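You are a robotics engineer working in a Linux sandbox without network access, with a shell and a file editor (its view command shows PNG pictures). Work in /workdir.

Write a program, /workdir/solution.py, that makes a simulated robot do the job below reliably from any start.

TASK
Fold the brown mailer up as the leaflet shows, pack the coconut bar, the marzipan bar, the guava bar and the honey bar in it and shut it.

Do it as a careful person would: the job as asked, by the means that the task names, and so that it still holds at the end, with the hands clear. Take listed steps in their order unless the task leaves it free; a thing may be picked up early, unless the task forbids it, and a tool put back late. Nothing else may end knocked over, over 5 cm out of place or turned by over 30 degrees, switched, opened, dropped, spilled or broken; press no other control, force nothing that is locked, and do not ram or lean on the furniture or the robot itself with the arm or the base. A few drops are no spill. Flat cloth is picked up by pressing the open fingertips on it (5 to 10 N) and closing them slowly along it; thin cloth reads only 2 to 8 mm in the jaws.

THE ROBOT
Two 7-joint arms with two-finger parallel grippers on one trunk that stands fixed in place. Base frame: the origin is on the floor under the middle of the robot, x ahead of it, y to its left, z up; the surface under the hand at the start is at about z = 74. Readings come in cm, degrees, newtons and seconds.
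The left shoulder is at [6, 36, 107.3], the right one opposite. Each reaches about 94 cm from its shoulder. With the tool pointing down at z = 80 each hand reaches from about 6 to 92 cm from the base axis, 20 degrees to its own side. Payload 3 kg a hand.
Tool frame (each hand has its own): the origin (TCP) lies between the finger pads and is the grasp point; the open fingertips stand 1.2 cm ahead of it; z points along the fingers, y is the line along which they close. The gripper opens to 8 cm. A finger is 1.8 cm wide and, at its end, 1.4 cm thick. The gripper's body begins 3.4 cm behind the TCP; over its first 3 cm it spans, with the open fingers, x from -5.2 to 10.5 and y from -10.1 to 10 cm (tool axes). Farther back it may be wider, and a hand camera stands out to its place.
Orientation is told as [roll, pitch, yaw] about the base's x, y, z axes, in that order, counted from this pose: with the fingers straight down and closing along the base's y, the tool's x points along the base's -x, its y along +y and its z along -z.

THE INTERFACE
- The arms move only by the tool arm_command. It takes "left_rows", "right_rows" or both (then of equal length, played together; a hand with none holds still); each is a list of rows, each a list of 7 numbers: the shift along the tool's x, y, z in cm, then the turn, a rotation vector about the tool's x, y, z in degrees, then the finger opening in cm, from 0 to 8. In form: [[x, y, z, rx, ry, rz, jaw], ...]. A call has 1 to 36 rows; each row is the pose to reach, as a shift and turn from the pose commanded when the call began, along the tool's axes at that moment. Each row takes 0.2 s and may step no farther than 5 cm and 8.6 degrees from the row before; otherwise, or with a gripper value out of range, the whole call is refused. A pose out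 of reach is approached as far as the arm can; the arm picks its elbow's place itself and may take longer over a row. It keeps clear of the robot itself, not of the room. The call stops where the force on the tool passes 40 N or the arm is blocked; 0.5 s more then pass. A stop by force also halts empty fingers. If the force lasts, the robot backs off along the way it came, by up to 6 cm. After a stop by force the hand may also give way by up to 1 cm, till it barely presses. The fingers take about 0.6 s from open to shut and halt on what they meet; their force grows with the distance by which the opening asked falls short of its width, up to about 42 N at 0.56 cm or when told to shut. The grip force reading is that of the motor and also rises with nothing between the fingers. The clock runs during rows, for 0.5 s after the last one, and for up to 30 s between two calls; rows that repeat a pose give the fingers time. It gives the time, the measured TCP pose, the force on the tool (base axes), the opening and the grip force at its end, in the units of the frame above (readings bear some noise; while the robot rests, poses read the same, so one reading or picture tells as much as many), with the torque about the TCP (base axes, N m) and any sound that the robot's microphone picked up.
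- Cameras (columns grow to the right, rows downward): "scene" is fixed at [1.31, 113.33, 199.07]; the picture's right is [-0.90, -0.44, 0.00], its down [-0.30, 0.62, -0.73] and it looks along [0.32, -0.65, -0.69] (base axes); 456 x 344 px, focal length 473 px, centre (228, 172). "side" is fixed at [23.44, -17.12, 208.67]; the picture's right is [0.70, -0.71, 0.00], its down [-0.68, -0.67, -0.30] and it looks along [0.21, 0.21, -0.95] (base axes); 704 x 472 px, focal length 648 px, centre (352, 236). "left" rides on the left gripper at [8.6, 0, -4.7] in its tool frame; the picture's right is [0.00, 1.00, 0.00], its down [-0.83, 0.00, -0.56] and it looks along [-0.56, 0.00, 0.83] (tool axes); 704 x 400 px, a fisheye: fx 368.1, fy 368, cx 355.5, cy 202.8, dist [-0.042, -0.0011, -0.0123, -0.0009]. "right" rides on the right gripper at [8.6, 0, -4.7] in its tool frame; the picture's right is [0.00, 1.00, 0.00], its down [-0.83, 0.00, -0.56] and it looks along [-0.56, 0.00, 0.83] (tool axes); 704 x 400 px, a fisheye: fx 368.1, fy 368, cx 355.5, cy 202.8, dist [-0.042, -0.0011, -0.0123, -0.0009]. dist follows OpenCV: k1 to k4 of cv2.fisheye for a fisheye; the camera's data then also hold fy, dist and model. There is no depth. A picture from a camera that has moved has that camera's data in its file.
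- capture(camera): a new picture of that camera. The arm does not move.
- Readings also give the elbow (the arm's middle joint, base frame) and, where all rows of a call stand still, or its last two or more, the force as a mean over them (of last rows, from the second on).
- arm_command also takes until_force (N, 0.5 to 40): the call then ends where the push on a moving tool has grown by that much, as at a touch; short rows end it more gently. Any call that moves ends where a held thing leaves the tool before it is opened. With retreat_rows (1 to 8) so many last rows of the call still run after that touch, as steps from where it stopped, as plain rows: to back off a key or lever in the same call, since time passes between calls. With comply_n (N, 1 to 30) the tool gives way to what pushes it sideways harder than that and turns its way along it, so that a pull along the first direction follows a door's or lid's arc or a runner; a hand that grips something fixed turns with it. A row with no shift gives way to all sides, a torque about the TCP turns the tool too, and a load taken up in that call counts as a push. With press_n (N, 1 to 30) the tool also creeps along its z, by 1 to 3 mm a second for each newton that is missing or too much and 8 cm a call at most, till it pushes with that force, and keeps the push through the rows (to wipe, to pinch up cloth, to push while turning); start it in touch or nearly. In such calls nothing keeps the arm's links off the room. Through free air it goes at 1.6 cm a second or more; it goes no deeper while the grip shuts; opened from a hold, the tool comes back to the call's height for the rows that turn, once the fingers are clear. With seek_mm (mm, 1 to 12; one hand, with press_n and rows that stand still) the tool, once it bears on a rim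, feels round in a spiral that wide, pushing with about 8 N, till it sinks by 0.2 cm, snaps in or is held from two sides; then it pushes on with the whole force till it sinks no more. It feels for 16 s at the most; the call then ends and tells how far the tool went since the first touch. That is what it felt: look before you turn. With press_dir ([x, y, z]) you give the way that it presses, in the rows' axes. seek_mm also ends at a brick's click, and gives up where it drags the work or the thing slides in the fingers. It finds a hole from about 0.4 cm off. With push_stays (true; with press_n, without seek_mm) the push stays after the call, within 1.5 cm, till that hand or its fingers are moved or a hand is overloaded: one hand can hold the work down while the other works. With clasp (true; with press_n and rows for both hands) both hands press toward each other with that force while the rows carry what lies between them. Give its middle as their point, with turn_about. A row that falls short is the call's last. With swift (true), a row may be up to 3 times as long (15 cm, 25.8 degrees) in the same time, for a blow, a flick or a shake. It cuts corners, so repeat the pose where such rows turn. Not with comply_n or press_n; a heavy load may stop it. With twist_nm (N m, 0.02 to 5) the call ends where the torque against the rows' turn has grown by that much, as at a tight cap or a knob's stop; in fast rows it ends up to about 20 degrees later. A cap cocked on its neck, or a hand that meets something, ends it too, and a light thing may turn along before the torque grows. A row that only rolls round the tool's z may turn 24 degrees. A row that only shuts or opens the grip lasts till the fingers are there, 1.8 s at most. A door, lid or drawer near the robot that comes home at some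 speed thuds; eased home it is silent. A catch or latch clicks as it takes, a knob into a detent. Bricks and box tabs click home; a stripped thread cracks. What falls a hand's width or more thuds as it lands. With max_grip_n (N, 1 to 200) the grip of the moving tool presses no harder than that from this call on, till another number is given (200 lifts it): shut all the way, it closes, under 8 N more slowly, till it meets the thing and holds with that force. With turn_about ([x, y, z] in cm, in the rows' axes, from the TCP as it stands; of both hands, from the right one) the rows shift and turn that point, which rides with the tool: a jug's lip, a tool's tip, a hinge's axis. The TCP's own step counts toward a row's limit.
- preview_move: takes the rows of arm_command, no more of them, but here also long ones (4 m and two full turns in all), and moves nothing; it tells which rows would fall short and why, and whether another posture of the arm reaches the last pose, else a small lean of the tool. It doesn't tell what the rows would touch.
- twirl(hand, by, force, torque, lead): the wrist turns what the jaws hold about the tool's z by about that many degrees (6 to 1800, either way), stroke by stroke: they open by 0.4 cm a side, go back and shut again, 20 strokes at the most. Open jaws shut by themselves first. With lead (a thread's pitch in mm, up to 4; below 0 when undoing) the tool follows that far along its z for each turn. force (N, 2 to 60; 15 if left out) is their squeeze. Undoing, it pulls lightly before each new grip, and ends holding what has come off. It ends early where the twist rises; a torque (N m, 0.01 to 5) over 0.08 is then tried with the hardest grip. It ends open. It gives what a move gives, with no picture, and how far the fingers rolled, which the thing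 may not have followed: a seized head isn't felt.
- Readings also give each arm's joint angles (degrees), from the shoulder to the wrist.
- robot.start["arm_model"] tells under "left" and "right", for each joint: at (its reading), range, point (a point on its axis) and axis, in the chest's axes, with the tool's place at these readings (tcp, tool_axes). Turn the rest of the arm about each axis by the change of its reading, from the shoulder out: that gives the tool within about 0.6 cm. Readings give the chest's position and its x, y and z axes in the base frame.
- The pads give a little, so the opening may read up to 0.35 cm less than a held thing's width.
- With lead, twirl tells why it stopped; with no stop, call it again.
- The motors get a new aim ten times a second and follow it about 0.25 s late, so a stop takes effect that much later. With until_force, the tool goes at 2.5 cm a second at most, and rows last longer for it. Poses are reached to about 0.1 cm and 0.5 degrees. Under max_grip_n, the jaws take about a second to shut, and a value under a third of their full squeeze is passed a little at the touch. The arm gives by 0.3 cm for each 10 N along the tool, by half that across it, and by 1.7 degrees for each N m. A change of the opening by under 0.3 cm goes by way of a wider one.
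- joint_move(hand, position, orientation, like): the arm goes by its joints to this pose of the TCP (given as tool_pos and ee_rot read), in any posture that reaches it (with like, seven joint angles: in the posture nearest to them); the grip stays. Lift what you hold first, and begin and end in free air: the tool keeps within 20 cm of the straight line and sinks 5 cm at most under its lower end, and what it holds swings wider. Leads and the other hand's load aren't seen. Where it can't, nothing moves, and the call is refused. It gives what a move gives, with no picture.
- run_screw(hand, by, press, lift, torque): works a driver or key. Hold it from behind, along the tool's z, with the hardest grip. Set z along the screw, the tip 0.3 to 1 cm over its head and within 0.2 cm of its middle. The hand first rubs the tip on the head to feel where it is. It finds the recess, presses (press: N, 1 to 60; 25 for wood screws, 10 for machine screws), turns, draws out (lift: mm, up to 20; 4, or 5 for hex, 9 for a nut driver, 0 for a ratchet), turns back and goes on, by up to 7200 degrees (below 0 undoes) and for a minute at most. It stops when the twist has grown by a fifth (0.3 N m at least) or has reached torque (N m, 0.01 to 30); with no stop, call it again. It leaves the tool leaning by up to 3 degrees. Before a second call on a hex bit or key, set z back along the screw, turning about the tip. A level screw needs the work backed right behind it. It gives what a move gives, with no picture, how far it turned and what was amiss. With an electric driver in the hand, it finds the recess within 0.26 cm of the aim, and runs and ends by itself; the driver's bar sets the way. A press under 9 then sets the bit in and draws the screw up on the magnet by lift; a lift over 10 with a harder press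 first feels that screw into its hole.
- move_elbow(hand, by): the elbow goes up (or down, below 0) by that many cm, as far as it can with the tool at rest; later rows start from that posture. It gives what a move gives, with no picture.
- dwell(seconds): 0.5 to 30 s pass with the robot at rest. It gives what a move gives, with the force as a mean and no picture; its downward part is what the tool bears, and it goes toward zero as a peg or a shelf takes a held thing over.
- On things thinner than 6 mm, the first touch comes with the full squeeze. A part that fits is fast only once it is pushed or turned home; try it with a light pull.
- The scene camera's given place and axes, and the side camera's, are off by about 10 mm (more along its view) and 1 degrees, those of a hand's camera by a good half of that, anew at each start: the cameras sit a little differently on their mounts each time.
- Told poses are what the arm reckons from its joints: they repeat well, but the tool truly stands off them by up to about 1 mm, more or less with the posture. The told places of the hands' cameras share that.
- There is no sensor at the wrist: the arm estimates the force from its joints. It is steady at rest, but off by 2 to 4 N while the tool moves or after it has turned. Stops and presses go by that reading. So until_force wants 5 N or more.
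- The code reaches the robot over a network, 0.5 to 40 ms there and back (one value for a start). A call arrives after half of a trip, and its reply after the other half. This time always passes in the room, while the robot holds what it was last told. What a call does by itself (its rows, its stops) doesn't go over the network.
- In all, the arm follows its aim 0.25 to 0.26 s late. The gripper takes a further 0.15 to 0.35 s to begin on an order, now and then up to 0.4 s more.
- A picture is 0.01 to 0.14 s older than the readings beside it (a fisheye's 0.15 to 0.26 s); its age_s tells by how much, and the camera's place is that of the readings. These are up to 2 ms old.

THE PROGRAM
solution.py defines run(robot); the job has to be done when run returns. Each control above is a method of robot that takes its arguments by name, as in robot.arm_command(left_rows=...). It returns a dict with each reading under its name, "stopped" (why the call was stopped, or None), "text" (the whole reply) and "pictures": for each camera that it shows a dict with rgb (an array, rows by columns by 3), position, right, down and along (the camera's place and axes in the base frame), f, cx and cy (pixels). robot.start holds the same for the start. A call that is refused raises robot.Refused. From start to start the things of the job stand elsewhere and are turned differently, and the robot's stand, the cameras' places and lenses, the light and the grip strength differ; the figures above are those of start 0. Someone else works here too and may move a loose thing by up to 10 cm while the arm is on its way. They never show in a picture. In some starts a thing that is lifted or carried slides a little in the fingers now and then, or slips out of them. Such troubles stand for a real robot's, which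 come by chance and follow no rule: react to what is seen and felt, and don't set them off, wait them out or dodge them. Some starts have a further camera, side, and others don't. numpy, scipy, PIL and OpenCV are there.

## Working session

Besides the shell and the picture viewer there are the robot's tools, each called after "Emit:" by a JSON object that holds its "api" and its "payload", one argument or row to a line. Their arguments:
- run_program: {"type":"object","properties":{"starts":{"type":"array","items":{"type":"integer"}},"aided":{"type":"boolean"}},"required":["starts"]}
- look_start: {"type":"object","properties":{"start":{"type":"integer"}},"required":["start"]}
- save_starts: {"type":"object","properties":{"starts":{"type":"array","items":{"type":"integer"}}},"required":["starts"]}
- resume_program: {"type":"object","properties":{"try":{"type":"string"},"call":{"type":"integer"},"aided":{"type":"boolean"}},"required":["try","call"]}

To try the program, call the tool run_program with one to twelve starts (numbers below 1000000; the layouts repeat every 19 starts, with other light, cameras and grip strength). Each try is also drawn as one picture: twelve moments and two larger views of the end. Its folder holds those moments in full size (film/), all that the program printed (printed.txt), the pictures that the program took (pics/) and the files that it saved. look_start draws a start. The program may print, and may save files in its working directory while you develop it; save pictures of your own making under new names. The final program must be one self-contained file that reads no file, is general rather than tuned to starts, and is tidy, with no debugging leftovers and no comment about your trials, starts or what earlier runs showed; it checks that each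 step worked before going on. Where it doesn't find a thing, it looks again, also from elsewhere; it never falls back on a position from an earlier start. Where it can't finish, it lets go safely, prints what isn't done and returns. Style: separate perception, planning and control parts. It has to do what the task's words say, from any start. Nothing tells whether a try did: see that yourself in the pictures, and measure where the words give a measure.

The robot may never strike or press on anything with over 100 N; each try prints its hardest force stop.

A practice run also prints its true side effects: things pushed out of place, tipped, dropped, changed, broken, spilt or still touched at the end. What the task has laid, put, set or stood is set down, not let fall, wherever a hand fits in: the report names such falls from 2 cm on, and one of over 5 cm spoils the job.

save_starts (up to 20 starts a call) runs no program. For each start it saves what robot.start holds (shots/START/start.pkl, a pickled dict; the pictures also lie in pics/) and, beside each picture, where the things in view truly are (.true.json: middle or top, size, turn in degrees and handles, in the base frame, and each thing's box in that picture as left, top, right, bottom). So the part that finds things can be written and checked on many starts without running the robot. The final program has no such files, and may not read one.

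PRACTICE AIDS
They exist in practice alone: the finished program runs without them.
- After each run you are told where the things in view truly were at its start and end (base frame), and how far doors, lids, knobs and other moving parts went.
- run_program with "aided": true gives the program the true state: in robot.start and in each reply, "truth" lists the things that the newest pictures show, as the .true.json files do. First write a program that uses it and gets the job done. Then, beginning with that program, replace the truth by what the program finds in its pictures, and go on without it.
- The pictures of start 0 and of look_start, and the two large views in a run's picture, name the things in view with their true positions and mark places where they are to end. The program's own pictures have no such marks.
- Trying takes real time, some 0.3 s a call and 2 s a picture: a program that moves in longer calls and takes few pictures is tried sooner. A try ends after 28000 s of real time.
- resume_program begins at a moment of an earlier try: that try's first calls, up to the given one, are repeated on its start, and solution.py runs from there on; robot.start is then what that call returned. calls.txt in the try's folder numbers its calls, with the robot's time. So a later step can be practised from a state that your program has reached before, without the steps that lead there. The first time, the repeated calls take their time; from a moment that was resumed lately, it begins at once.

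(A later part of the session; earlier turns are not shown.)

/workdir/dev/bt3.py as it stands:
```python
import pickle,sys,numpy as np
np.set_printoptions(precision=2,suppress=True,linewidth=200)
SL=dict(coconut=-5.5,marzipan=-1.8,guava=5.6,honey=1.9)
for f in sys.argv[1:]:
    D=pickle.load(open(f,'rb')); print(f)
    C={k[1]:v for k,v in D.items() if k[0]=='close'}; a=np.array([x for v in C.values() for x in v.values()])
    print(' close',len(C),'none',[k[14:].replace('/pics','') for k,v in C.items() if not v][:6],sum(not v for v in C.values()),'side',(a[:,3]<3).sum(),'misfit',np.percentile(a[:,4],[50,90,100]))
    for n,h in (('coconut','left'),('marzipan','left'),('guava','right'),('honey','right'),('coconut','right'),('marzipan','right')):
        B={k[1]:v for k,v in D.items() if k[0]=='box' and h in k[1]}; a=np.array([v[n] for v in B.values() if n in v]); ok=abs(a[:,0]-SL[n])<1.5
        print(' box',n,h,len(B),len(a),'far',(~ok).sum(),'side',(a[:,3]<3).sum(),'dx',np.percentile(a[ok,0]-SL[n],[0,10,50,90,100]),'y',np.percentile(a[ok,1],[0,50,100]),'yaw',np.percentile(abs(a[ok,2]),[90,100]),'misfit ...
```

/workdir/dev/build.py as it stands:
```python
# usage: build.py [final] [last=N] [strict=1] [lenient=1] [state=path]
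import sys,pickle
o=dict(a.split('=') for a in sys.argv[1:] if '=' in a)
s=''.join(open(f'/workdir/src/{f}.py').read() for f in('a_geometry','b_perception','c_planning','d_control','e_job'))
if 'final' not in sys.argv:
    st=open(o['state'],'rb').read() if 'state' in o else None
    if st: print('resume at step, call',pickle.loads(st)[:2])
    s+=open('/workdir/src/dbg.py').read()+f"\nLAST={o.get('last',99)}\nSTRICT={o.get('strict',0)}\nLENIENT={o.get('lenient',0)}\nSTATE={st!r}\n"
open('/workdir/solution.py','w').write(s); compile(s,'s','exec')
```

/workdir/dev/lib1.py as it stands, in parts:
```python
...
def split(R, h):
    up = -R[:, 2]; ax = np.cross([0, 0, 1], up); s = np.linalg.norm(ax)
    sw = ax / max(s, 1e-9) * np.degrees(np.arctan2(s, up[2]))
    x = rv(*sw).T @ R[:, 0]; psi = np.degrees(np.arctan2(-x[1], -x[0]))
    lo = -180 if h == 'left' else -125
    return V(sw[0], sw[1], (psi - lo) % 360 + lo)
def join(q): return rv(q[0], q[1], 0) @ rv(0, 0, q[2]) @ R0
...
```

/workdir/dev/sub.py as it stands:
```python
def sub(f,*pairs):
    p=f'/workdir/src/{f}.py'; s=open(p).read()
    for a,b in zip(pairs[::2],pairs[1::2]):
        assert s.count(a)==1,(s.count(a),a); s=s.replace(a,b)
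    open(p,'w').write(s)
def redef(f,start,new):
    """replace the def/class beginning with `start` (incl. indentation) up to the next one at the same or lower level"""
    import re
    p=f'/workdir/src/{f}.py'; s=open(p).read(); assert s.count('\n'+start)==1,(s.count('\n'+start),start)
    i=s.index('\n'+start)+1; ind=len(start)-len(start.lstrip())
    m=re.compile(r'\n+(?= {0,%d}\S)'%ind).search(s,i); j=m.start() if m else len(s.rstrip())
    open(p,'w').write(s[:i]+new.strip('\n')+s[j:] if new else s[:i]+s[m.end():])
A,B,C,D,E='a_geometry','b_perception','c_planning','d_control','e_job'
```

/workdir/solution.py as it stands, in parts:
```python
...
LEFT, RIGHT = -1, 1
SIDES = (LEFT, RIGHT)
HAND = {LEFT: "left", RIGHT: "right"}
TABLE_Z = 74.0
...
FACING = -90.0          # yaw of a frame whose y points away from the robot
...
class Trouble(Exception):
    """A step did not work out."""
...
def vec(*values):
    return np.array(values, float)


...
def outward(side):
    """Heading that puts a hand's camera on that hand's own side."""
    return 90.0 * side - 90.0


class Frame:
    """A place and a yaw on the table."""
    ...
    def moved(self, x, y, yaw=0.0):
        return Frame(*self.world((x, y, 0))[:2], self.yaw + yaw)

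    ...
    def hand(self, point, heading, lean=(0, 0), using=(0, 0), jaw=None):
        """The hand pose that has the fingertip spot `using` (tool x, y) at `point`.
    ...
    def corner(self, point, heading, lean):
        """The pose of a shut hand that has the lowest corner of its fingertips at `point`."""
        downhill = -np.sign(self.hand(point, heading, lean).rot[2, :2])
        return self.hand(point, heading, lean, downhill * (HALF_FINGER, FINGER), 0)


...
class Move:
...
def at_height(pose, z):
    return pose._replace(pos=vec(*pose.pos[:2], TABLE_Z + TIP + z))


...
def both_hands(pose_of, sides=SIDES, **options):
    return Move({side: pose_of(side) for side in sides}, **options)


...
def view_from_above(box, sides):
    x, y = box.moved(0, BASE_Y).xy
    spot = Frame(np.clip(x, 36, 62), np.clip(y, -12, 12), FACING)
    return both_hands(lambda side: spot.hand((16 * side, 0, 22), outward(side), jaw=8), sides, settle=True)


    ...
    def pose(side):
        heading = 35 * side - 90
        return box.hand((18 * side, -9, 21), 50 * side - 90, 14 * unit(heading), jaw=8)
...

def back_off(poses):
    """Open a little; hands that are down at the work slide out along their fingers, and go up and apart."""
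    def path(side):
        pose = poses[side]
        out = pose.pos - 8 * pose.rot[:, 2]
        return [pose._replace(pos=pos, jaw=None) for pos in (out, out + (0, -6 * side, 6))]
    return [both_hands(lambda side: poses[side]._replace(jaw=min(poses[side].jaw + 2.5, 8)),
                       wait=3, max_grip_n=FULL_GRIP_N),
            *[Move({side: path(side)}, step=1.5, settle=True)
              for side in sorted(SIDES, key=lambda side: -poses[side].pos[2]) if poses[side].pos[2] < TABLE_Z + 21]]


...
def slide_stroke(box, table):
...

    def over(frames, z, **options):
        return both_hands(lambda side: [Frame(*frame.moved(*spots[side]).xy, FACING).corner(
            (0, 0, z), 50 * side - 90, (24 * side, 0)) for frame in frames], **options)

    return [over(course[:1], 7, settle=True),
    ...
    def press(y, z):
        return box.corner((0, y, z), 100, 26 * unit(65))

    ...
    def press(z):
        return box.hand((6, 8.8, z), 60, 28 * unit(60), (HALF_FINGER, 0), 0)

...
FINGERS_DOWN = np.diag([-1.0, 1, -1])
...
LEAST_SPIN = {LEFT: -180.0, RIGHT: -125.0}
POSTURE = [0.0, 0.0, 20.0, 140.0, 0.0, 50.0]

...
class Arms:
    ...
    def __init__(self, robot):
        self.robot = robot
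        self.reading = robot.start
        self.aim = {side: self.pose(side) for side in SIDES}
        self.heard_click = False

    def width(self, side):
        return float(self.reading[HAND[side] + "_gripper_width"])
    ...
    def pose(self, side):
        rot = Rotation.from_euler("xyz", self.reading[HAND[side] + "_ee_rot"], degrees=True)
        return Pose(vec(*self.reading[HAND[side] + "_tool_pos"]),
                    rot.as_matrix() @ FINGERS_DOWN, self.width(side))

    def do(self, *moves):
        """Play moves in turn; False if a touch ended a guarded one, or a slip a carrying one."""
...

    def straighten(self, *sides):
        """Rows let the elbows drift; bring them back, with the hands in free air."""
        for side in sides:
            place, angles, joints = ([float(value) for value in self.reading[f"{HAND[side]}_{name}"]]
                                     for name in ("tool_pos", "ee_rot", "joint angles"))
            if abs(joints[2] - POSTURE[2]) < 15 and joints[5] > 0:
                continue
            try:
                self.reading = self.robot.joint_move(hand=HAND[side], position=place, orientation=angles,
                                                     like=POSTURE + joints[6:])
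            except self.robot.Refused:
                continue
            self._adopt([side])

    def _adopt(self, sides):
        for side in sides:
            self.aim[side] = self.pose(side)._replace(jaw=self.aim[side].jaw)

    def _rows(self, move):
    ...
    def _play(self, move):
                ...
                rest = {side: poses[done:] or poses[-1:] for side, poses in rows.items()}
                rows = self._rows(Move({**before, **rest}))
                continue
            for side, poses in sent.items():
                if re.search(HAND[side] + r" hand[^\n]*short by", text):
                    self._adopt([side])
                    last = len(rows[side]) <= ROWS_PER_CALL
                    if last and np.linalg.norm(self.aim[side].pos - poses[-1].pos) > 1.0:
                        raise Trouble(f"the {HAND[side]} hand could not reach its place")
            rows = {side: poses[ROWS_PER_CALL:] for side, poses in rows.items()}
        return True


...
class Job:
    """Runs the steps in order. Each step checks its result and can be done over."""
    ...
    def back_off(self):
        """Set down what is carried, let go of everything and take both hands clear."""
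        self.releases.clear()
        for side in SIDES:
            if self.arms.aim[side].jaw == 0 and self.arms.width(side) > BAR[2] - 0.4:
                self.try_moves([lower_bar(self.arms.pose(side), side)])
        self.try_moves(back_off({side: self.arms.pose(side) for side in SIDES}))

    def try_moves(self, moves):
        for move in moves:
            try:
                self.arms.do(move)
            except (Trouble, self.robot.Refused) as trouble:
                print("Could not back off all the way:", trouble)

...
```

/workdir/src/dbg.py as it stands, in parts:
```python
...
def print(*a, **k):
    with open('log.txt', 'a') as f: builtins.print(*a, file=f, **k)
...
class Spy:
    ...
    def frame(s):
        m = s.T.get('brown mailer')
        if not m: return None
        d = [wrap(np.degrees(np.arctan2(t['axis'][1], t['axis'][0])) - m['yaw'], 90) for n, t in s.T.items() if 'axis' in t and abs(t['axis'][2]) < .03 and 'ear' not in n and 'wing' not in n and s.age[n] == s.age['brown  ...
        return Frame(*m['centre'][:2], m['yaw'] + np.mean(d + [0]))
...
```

```bash
cd /workdir && python3 - <<'E'
exec(open('dev/sub.py').read())
redef(D,'    def straighten','''    def straighten(self, *sides):
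        """Rows let the elbows drift; bring them back, with the hands in free air."""
        for side in sides:
            joints = self.reading[HAND[side] + "_joint angles"]
            if abs(joints[2] - POSTURE[2]) > 15 or joints[5] < 0:
                self.swing_to(side, self.pose(side))

    def swing_to(self, side, pose):
        """Take a hand to `pose` by the arm's joints, into its easy posture, if the robot can."""
        angles = Rotation.from_matrix(pose.rot @ FINGERS_DOWN).as_euler("xyz", degrees=True)
        try:
            self.reading = self.robot.joint_move(hand=HAND[side], position=pose.pos.tolist(),
                                                 orientation=angles.tolist(), like=POSTURE)
        except self.robot.Refused:
            return
        self._adopt([side])
        self.cramped.discard(side)
''')
sub(D,'POSTURE = [0.0, 0.0, 20.0, 140.0, 0.0, 50.0]','POSTURE = [0.0, 0.0, 20.0, 140.0, 0.0, 50.0, -50.0]',
'''        self.heard_click = False
''','''        self.heard_click = False
        self.cramped = set()
''','''                        raise Trouble(f"the {HAND''','''                        self.cramped.add(side)
                        raise Trouble(f"the {HAND''')
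sub(E,'''        self.try_moves(back_off({side: self.arms.pose(side) for side in SIDES}))
''','''        self.try_moves(back_off({side: self.arms.pose(side) for side in SIDES}))
        for side in sorted(self.arms.cramped):
            if self.arms.pose(side).pos[2] > TABLE_Z + 7:
                self.arms.swing_to(side, rest_pose(side))
''')
sub(C,'''def back_off(poses):''','''def rest_pose(side):
    return Frame(45, 0, FACING).hand((24 * side, 0, 26), outward(side))


def back_off(poses):''','''    def over(frames, z, **options):
        return both_hands(lambda side: [Frame(*frame.moved(*spots[side]).xy, FACING).corner(
            (0, 0, z), 50 * side - 90, (24 * side, 0)) for frame in frames], **options)
''','''    def press(side, frame, z):
        # Near the robot the hand also leans ahead, lest it come in line with its forearm.
        ahead = np.interp(course[2].moved(*spots[side]).xy[0], [42, 54], [35, 0])
        spot = Frame(*frame.moved(*spots[side]).xy, FACING + ahead * side)
        return spot.corner((0, 0, z), 50 * side - 90, (24 * side, 0))

    def over(frames, z, **options):
        return both_hands(lambda side: [press(side, frame, z) for frame in frames], **options)
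''')
E
python3 dev/build.py final; cat >> solution.py <<'E'

def run(robot):
    job=Job(robot); a=job.arms
    J=lambda: ' '.join(str(np.round([*a.reading[HAND[s]+'_tool_pos'],*a.reading[HAND[s]+'_ee_rot']]).astype(int).tolist()).replace(' ','')+str(np.round(a.reading[HAND[s]+'_joint angles']).astype(int).tolist()).replace(' ','') for s in SIDES)
    try: a.do(both_hands(lambda s:at_height(a.pose(s),8.5))); print(J()); a.do(view_from_above(Frame(38,0,-90),SIDES))
    except Trouble as t: print(t,J(),[l for l in a.reading['text'].split('\n') if 'short' in l])
    job.back_off(); print(J())
    for tw in (0,35):
        for xs in ((37,37),(44,44),(36,48),(48,36)):
            a.do(view_from_above(Frame(min(xs),0,-90),SIDES)); a.straighten(*SIDES)
            def over(z,g): return both_hands(lambda s: Frame(xs[s>0],-g/2*s,FACING+tw*s).corner((0,0,z),50*s-90,(24*s,0)),settle=True)
            a.do(over(7,20),over(3,20))
            t=robot.preview_move(left_rows=[[*map(float,a.pose(LEFT).rot.T@vec(0,-i,0)),0,0,0,0] for i in range(1,16)])['text']
            print(tw,xs,re.findall(r'row \d+: [^);]*',t)[:1]); a.do(over(8,20))
E
```

```text
(no output)
```

Emit:
{"api": "resume_program", "payload": {
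  "try": "068_start1017",
  "call": 135
}}

```text
start 1017: the program ran to its end; ended at 265 s after 44 calls; force stops 0; side effects: none; picture: runs/072_start1017/film.png
truly, at the start (base frame, cm): brown mailer middle [57.2, 4.3, 74.1], turned 108.0 degrees; coconut bar middle [49.8, 42.6, 74.8], turned 175.0 degrees; brown mailer inside top [56.8, 4.2, 74.3], turned 108.0 degrees; marzipan bar middle [38.1, 21.3, 74.8], turned -152.0 degrees; guava bar middle [46.7, -21.7, 74.8], turned -134.0 degrees; honey bar middle [46.1, -34.7, 74.8], turned 118.0 degrees; brown mailer left back ear middle [53.7, -9.1, 74.1], turned to 0.0 degrees (shut 90.0, open 0.0); brown mailer left inner wall middle [62.6, -12.6, 74.1], turned to 0.0 degrees (shut 90.0, open 0.0); brown mailer left lid wing middle [46.0, -10.3, 74.1], turned to 0.0 degrees (shut 90.0, open 0.0); brown mailer left wall top middle [61.8, -10.1, 74.1], turned to 0.0 degrees (shut 90.0, open 0.0); brown mailer right inner wall middle [51.8, 21.3, 74.1], turned to 0.0 degrees (shut 90.0, open 0.0); brown mailer right wall top middle [52.6, 18.7, 74.1], turned to 0.0 degrees (shut 90.0, open 0.0); brown mailer left outer wall middle [61.0, -7.4, 74.1], turned to -0.0 degrees (shut 90.0, open 0.0); brown mailer right outer wall middle [53.4, 16.0, 74.1], turned to -0.0 degrees (shut 90.0, open 0.0); brown mailer right back ear middle [46.5, 13.2, 74.1], turned to 0.0 degrees (shut 90.0, open 0.0); brown mailer right front ear middle [60.7, 17.7, 74.1], turned to -0.0 degrees (shut 90.0, open 0.0)
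truly, at the end (base frame, cm): brown mailer middle [37.6, -1.0, 74.2], turned -90.0 degrees; coconut bar middle [49.8, 42.6, 74.8], turned 175.0 degrees; brown mailer inside top [38.0, -1.0, 74.3], turned -90.0 degrees; marzipan bar middle [40.2, 33.1, 74.8], turned -180.0 degrees; guava bar middle [56.1, -32.9, 74.8], turned 180.0 degrees; honey bar middle [46.1, -34.7, 74.8], turned 118.0 degrees; brown mailer left back ear middle [45.1, 10.7, 74.2], turned to 0.4 degrees (shut 90.0, open 0.0); brown mailer right outer wall middle [37.6, -13.3, 74.2], turned to -0.0 degrees (shut 90.0, open 0.0); brown mailer left lid wing middle [52.8, 9.4, 74.2], turned to 0.5 degrees (shut 90.0, open 0.0); brown mailer right front ear middle [30.1, -12.7, 74.2], turned to 1.1 degrees (shut 90.0, open 0.0); brown mailer right wall top middle [37.6, -16.1, 74.2], turned to 0.9 degrees (shut 90.0, open 0.0); brown mailer left outer wall middle [37.6, 11.3, 74.2], turned to -0.0 degrees (shut 90.0, open 0.0); brown mailer right inner wall middle [37.6, -18.8, 74.2], turned to -0.0 degrees (shut 90.0, open 0.0); brown mailer front wall middle [30.1, -1.0, 74.2], turned to 0.2 degrees (shut 90.0, open 0.0); brown mailer left wall top middle [37.6, 14.1, 74.2], turned to 0.9 degrees (shut 90.0, open 0.0); brown mailer right back ear middle [45.1, -12.7, 74.2], turned to 0.4 degrees (shut 90.0, open 0.0)
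truly, parts that move: brown mailer left back ear turns from 90 (shut) to 0 (open) degrees: 0 at the start, 0 to 0.4 on the way, 0.4 at the end; brown mailer left inner wall turns from 90 (shut) to 0 (open) degrees: 0 at the start, 0 to 0 on the way, -0 at the end; brown mailer left lid wing turns from 90 (shut) to 0 (open) degrees: 0 at the start, 0 to 0.5 on the way, 0.5 at the end; brown mailer left wall top turns from 90 (shut) to 0 (open) degrees: 0 at the start, 0 to 0.9 on the way, 0.9 at the end; brown mailer right inner wall turns from 90 (shut) to 0 (open) degrees: 0 at the start, 0 to 0 on the way, -0 at the end; brown mailer right wall top turns from 90 (shut) to 0 (open) degrees: 0 at the start, 0 to 0.9 on the way, 0.9 at the end; brown mailer left outer wall turns from 90 (shut) to 0 (open) degrees: -0 at the start, -0 to -0 on the way, -0 at the end; brown mailer right outer wall turns from 90 (shut) to 0 (open) degrees: -0 at the start, -0 to -0 on the way, -0 at the end
[36,10,83,-16,-18,-47][-12,10,55,155,75,10,-81] [37,-13,83,16,-18,47][16,5,24,156,79,17,-87]
[43,16,97,0,0,-90][-17,-18,46,149,18,45,-75] [43,-16,97,0,0,90][7,-13,21,149,7,44,-67]
0 (37, 37) ['row 15: the arm would meet the other arm']
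0 (44, 44) []
0 (36, 48) []
0 (48, 36) []
35 (37, 37) []
35 (44, 44) []
35 (36, 48) []
35 (48, 36) []
```

```bash
cd /workdir && python3 dev/build.py final; cat >> solution.py <<'E'

def run(robot):
    job=Job(robot); a=job.arms
    J=lambda: ' '.join(str(np.round([*a.reading[HAND[s]+'_tool_pos'],*a.reading[HAND[s]+'_ee_rot']]).astype(int).tolist()).replace(' ','')+str(np.round(a.reading[HAND[s]+'_joint angles']).astype(int).tolist()).replace(' ','') for s in SIDES)
    print(J(),[l for l in a.reading['text'].split('\n') if 'short' in l])
    a.cramped.add(LEFT)
    job.back_off(); print(J())
    a.do(view_from_above(Frame(38,0,-90),SIDES)); print(J())
E
```

```text
(no output)
```

Emit:
{"api": "resume_program", "payload": {
  "try": "068_start1017",
  "call": 136
}}

```text
start 1017: the program ran to its end; ended at 222 s after 5 calls; force stops 0; side effects: none; picture: runs/073_start1017/film.png
truly, at the start (base frame, cm): brown mailer middle [57.2, 4.3, 74.1], turned 108.0 degrees; coconut bar middle [49.8, 42.6, 74.8], turned 175.0 degrees; brown mailer inside top [56.8, 4.2, 74.3], turned 108.0 degrees; marzipan bar middle [38.1, 21.3, 74.8], turned -152.0 degrees; guava bar middle [46.7, -21.7, 74.8], turned -134.0 degrees; honey bar middle [46.1, -34.7, 74.8], turned 118.0 degrees; brown mailer left back ear middle [53.7, -9.1, 74.1], turned to 0.0 degrees (shut 90.0, open 0.0); brown mailer left inner wall middle [62.6, -12.6, 74.1], turned to 0.0 degrees (shut 90.0, open 0.0); brown mailer left lid wing middle [46.0, -10.3, 74.1], turned to 0.0 degrees (shut 90.0, open 0.0); brown mailer left wall top middle [61.8, -10.1, 74.1], turned to 0.0 degrees (shut 90.0, open 0.0); brown mailer right inner wall middle [51.8, 21.3, 74.1],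 turned to 0.0 degrees (shut 90.0, open 0.0); brown mailer right wall top middle [52.6, 18.7, 74.1], turned to 0.0 degrees (shut 90.0, open 0.0); brown mailer left outer wall middle [61.0, -7.4, 74.1], turned to -0.0 degrees (shut 90.0, open 0.0); brown mailer right outer wall middle [53.4, 16.0, 74.1], turned to -0.0 degrees (shut 90.0, open 0.0); brown mailer right back ear middle [46.5, 13.2, 74.1], turned to 0.0 degrees (shut 90.0, open 0.0); brown mailer right front ear middle [60.7, 17.7, 74.1], turned to -0.0 degrees (shut 90.0, open 0.0)
truly, at the end (base frame, cm): brown mailer middle [37.6, -1.0, 74.1], turned -90.0 degrees; coconut bar middle [49.8, 42.6, 74.8], turned 175.0 degrees; brown mailer inside top [38.0, -1.0, 74.3], turned -90.0 degrees; marzipan bar middle [40.2, 33.1, 74.8], turned -180.0 degrees; guava bar middle [56.1, -32.9, 74.8], turned 180.0 degrees; honey bar middle [46.1, -34.7, 74.8], turned 118.0 degrees; brown mailer right back ear middle [45.1, -12.7, 74.2], turned to 0.4 degrees (shut 90.0, open 0.0); brown mailer right wall top middle [37.6, -16.1, 74.2], turned to 0.9 degrees (shut 90.0, open 0.0); brown mailer left inner wall middle [37.7, 16.8, 74.2], turned to -0.0 degrees (shut 90.0, open 0.0); brown mailer left back ear middle [45.1, 10.7, 74.2], turned to 0.4 degrees (shut 90.0, open 0.0); brown mailer left wall top middle [37.7, 14.1, 74.2], turned to 0.9 degrees (shut 90.0, open 0.0); brown mailer right inner wall middle [37.6, -18.8, 74.2], turned to -0.0 degrees (shut 90.0, open 0.0); brown mailer right outer wall middle [37.6, -13.3, 74.1], turned to -0.0 degrees (shut 90.0, open 0.0); brown mailer left outer wall middle [37.7, 11.3, 74.1], turned to 0.0 degrees (shut 90.0, open 0.0); brown mailer right lid wing middle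 [52.8, -11.5, 74.2], turned to 0.8 degrees (shut 90.0, open 0.0); brown mailer left lid wing middle [52.8, 9.4, 74.2], turned to 0.5 degrees (shut 90.0, open 0.0)
truly, parts that move: brown mailer left back ear turns from 90 (shut) to 0 (open) degrees: 0 at the start, 0 to 0.4 on the way, 0.4 at the end; brown mailer left inner wall turns from 90 (shut) to 0 (open) degrees: 0 at the start, 0 to 0 on the way, -0 at the end; brown mailer left lid wing turns from 90 (shut) to 0 (open) degrees: 0 at the start, 0 to 0.5 on the way, 0.5 at the end; brown mailer left wall top turns from 90 (shut) to 0 (open) degrees: 0 at the start, 0 to 0.9 on the way, 0.9 at the end; brown mailer right inner wall turns from 90 (shut) to 0 (open) degrees: 0 at the start, 0 to 0 on the way, -0 at the end; brown mailer right wall top turns from 90 (shut) to 0 (open) degrees: 0 at the start, 0 to 0.9 on the way, 0.9 at the end; brown mailer left outer wall turns from 90 (shut) to 0 (open) degrees: -0 at the start, -0 to -0 on the way, 0 at the end; brown mailer right outer wall turns from 90 (shut) to 0 (open) degrees: -0 at the start, -0 to -0 on the way, -0 at the end
[36,10,84,-16,-18,-47][-33,44,78,142,112,-25,-133] [37,-13,84,16,-18,47][16,4,24,157,78,17,-86] []
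Could not back off all the way: the left hand could not reach its place
[45,24,101,0,0,-90][18,-20,0,149,0,50,-73] [37,-22,97,16,-18,47][4,-31,14,166,44,46,-65]
[43,16,97,0,0,-90][22,-13,6,149,2,44,-63] [43,-16,97,0,0,90][1,-15,28,149,10,44,-69]
```

```bash
cd /workdir && python3 dev/build.py
```

```text
(no output)
```

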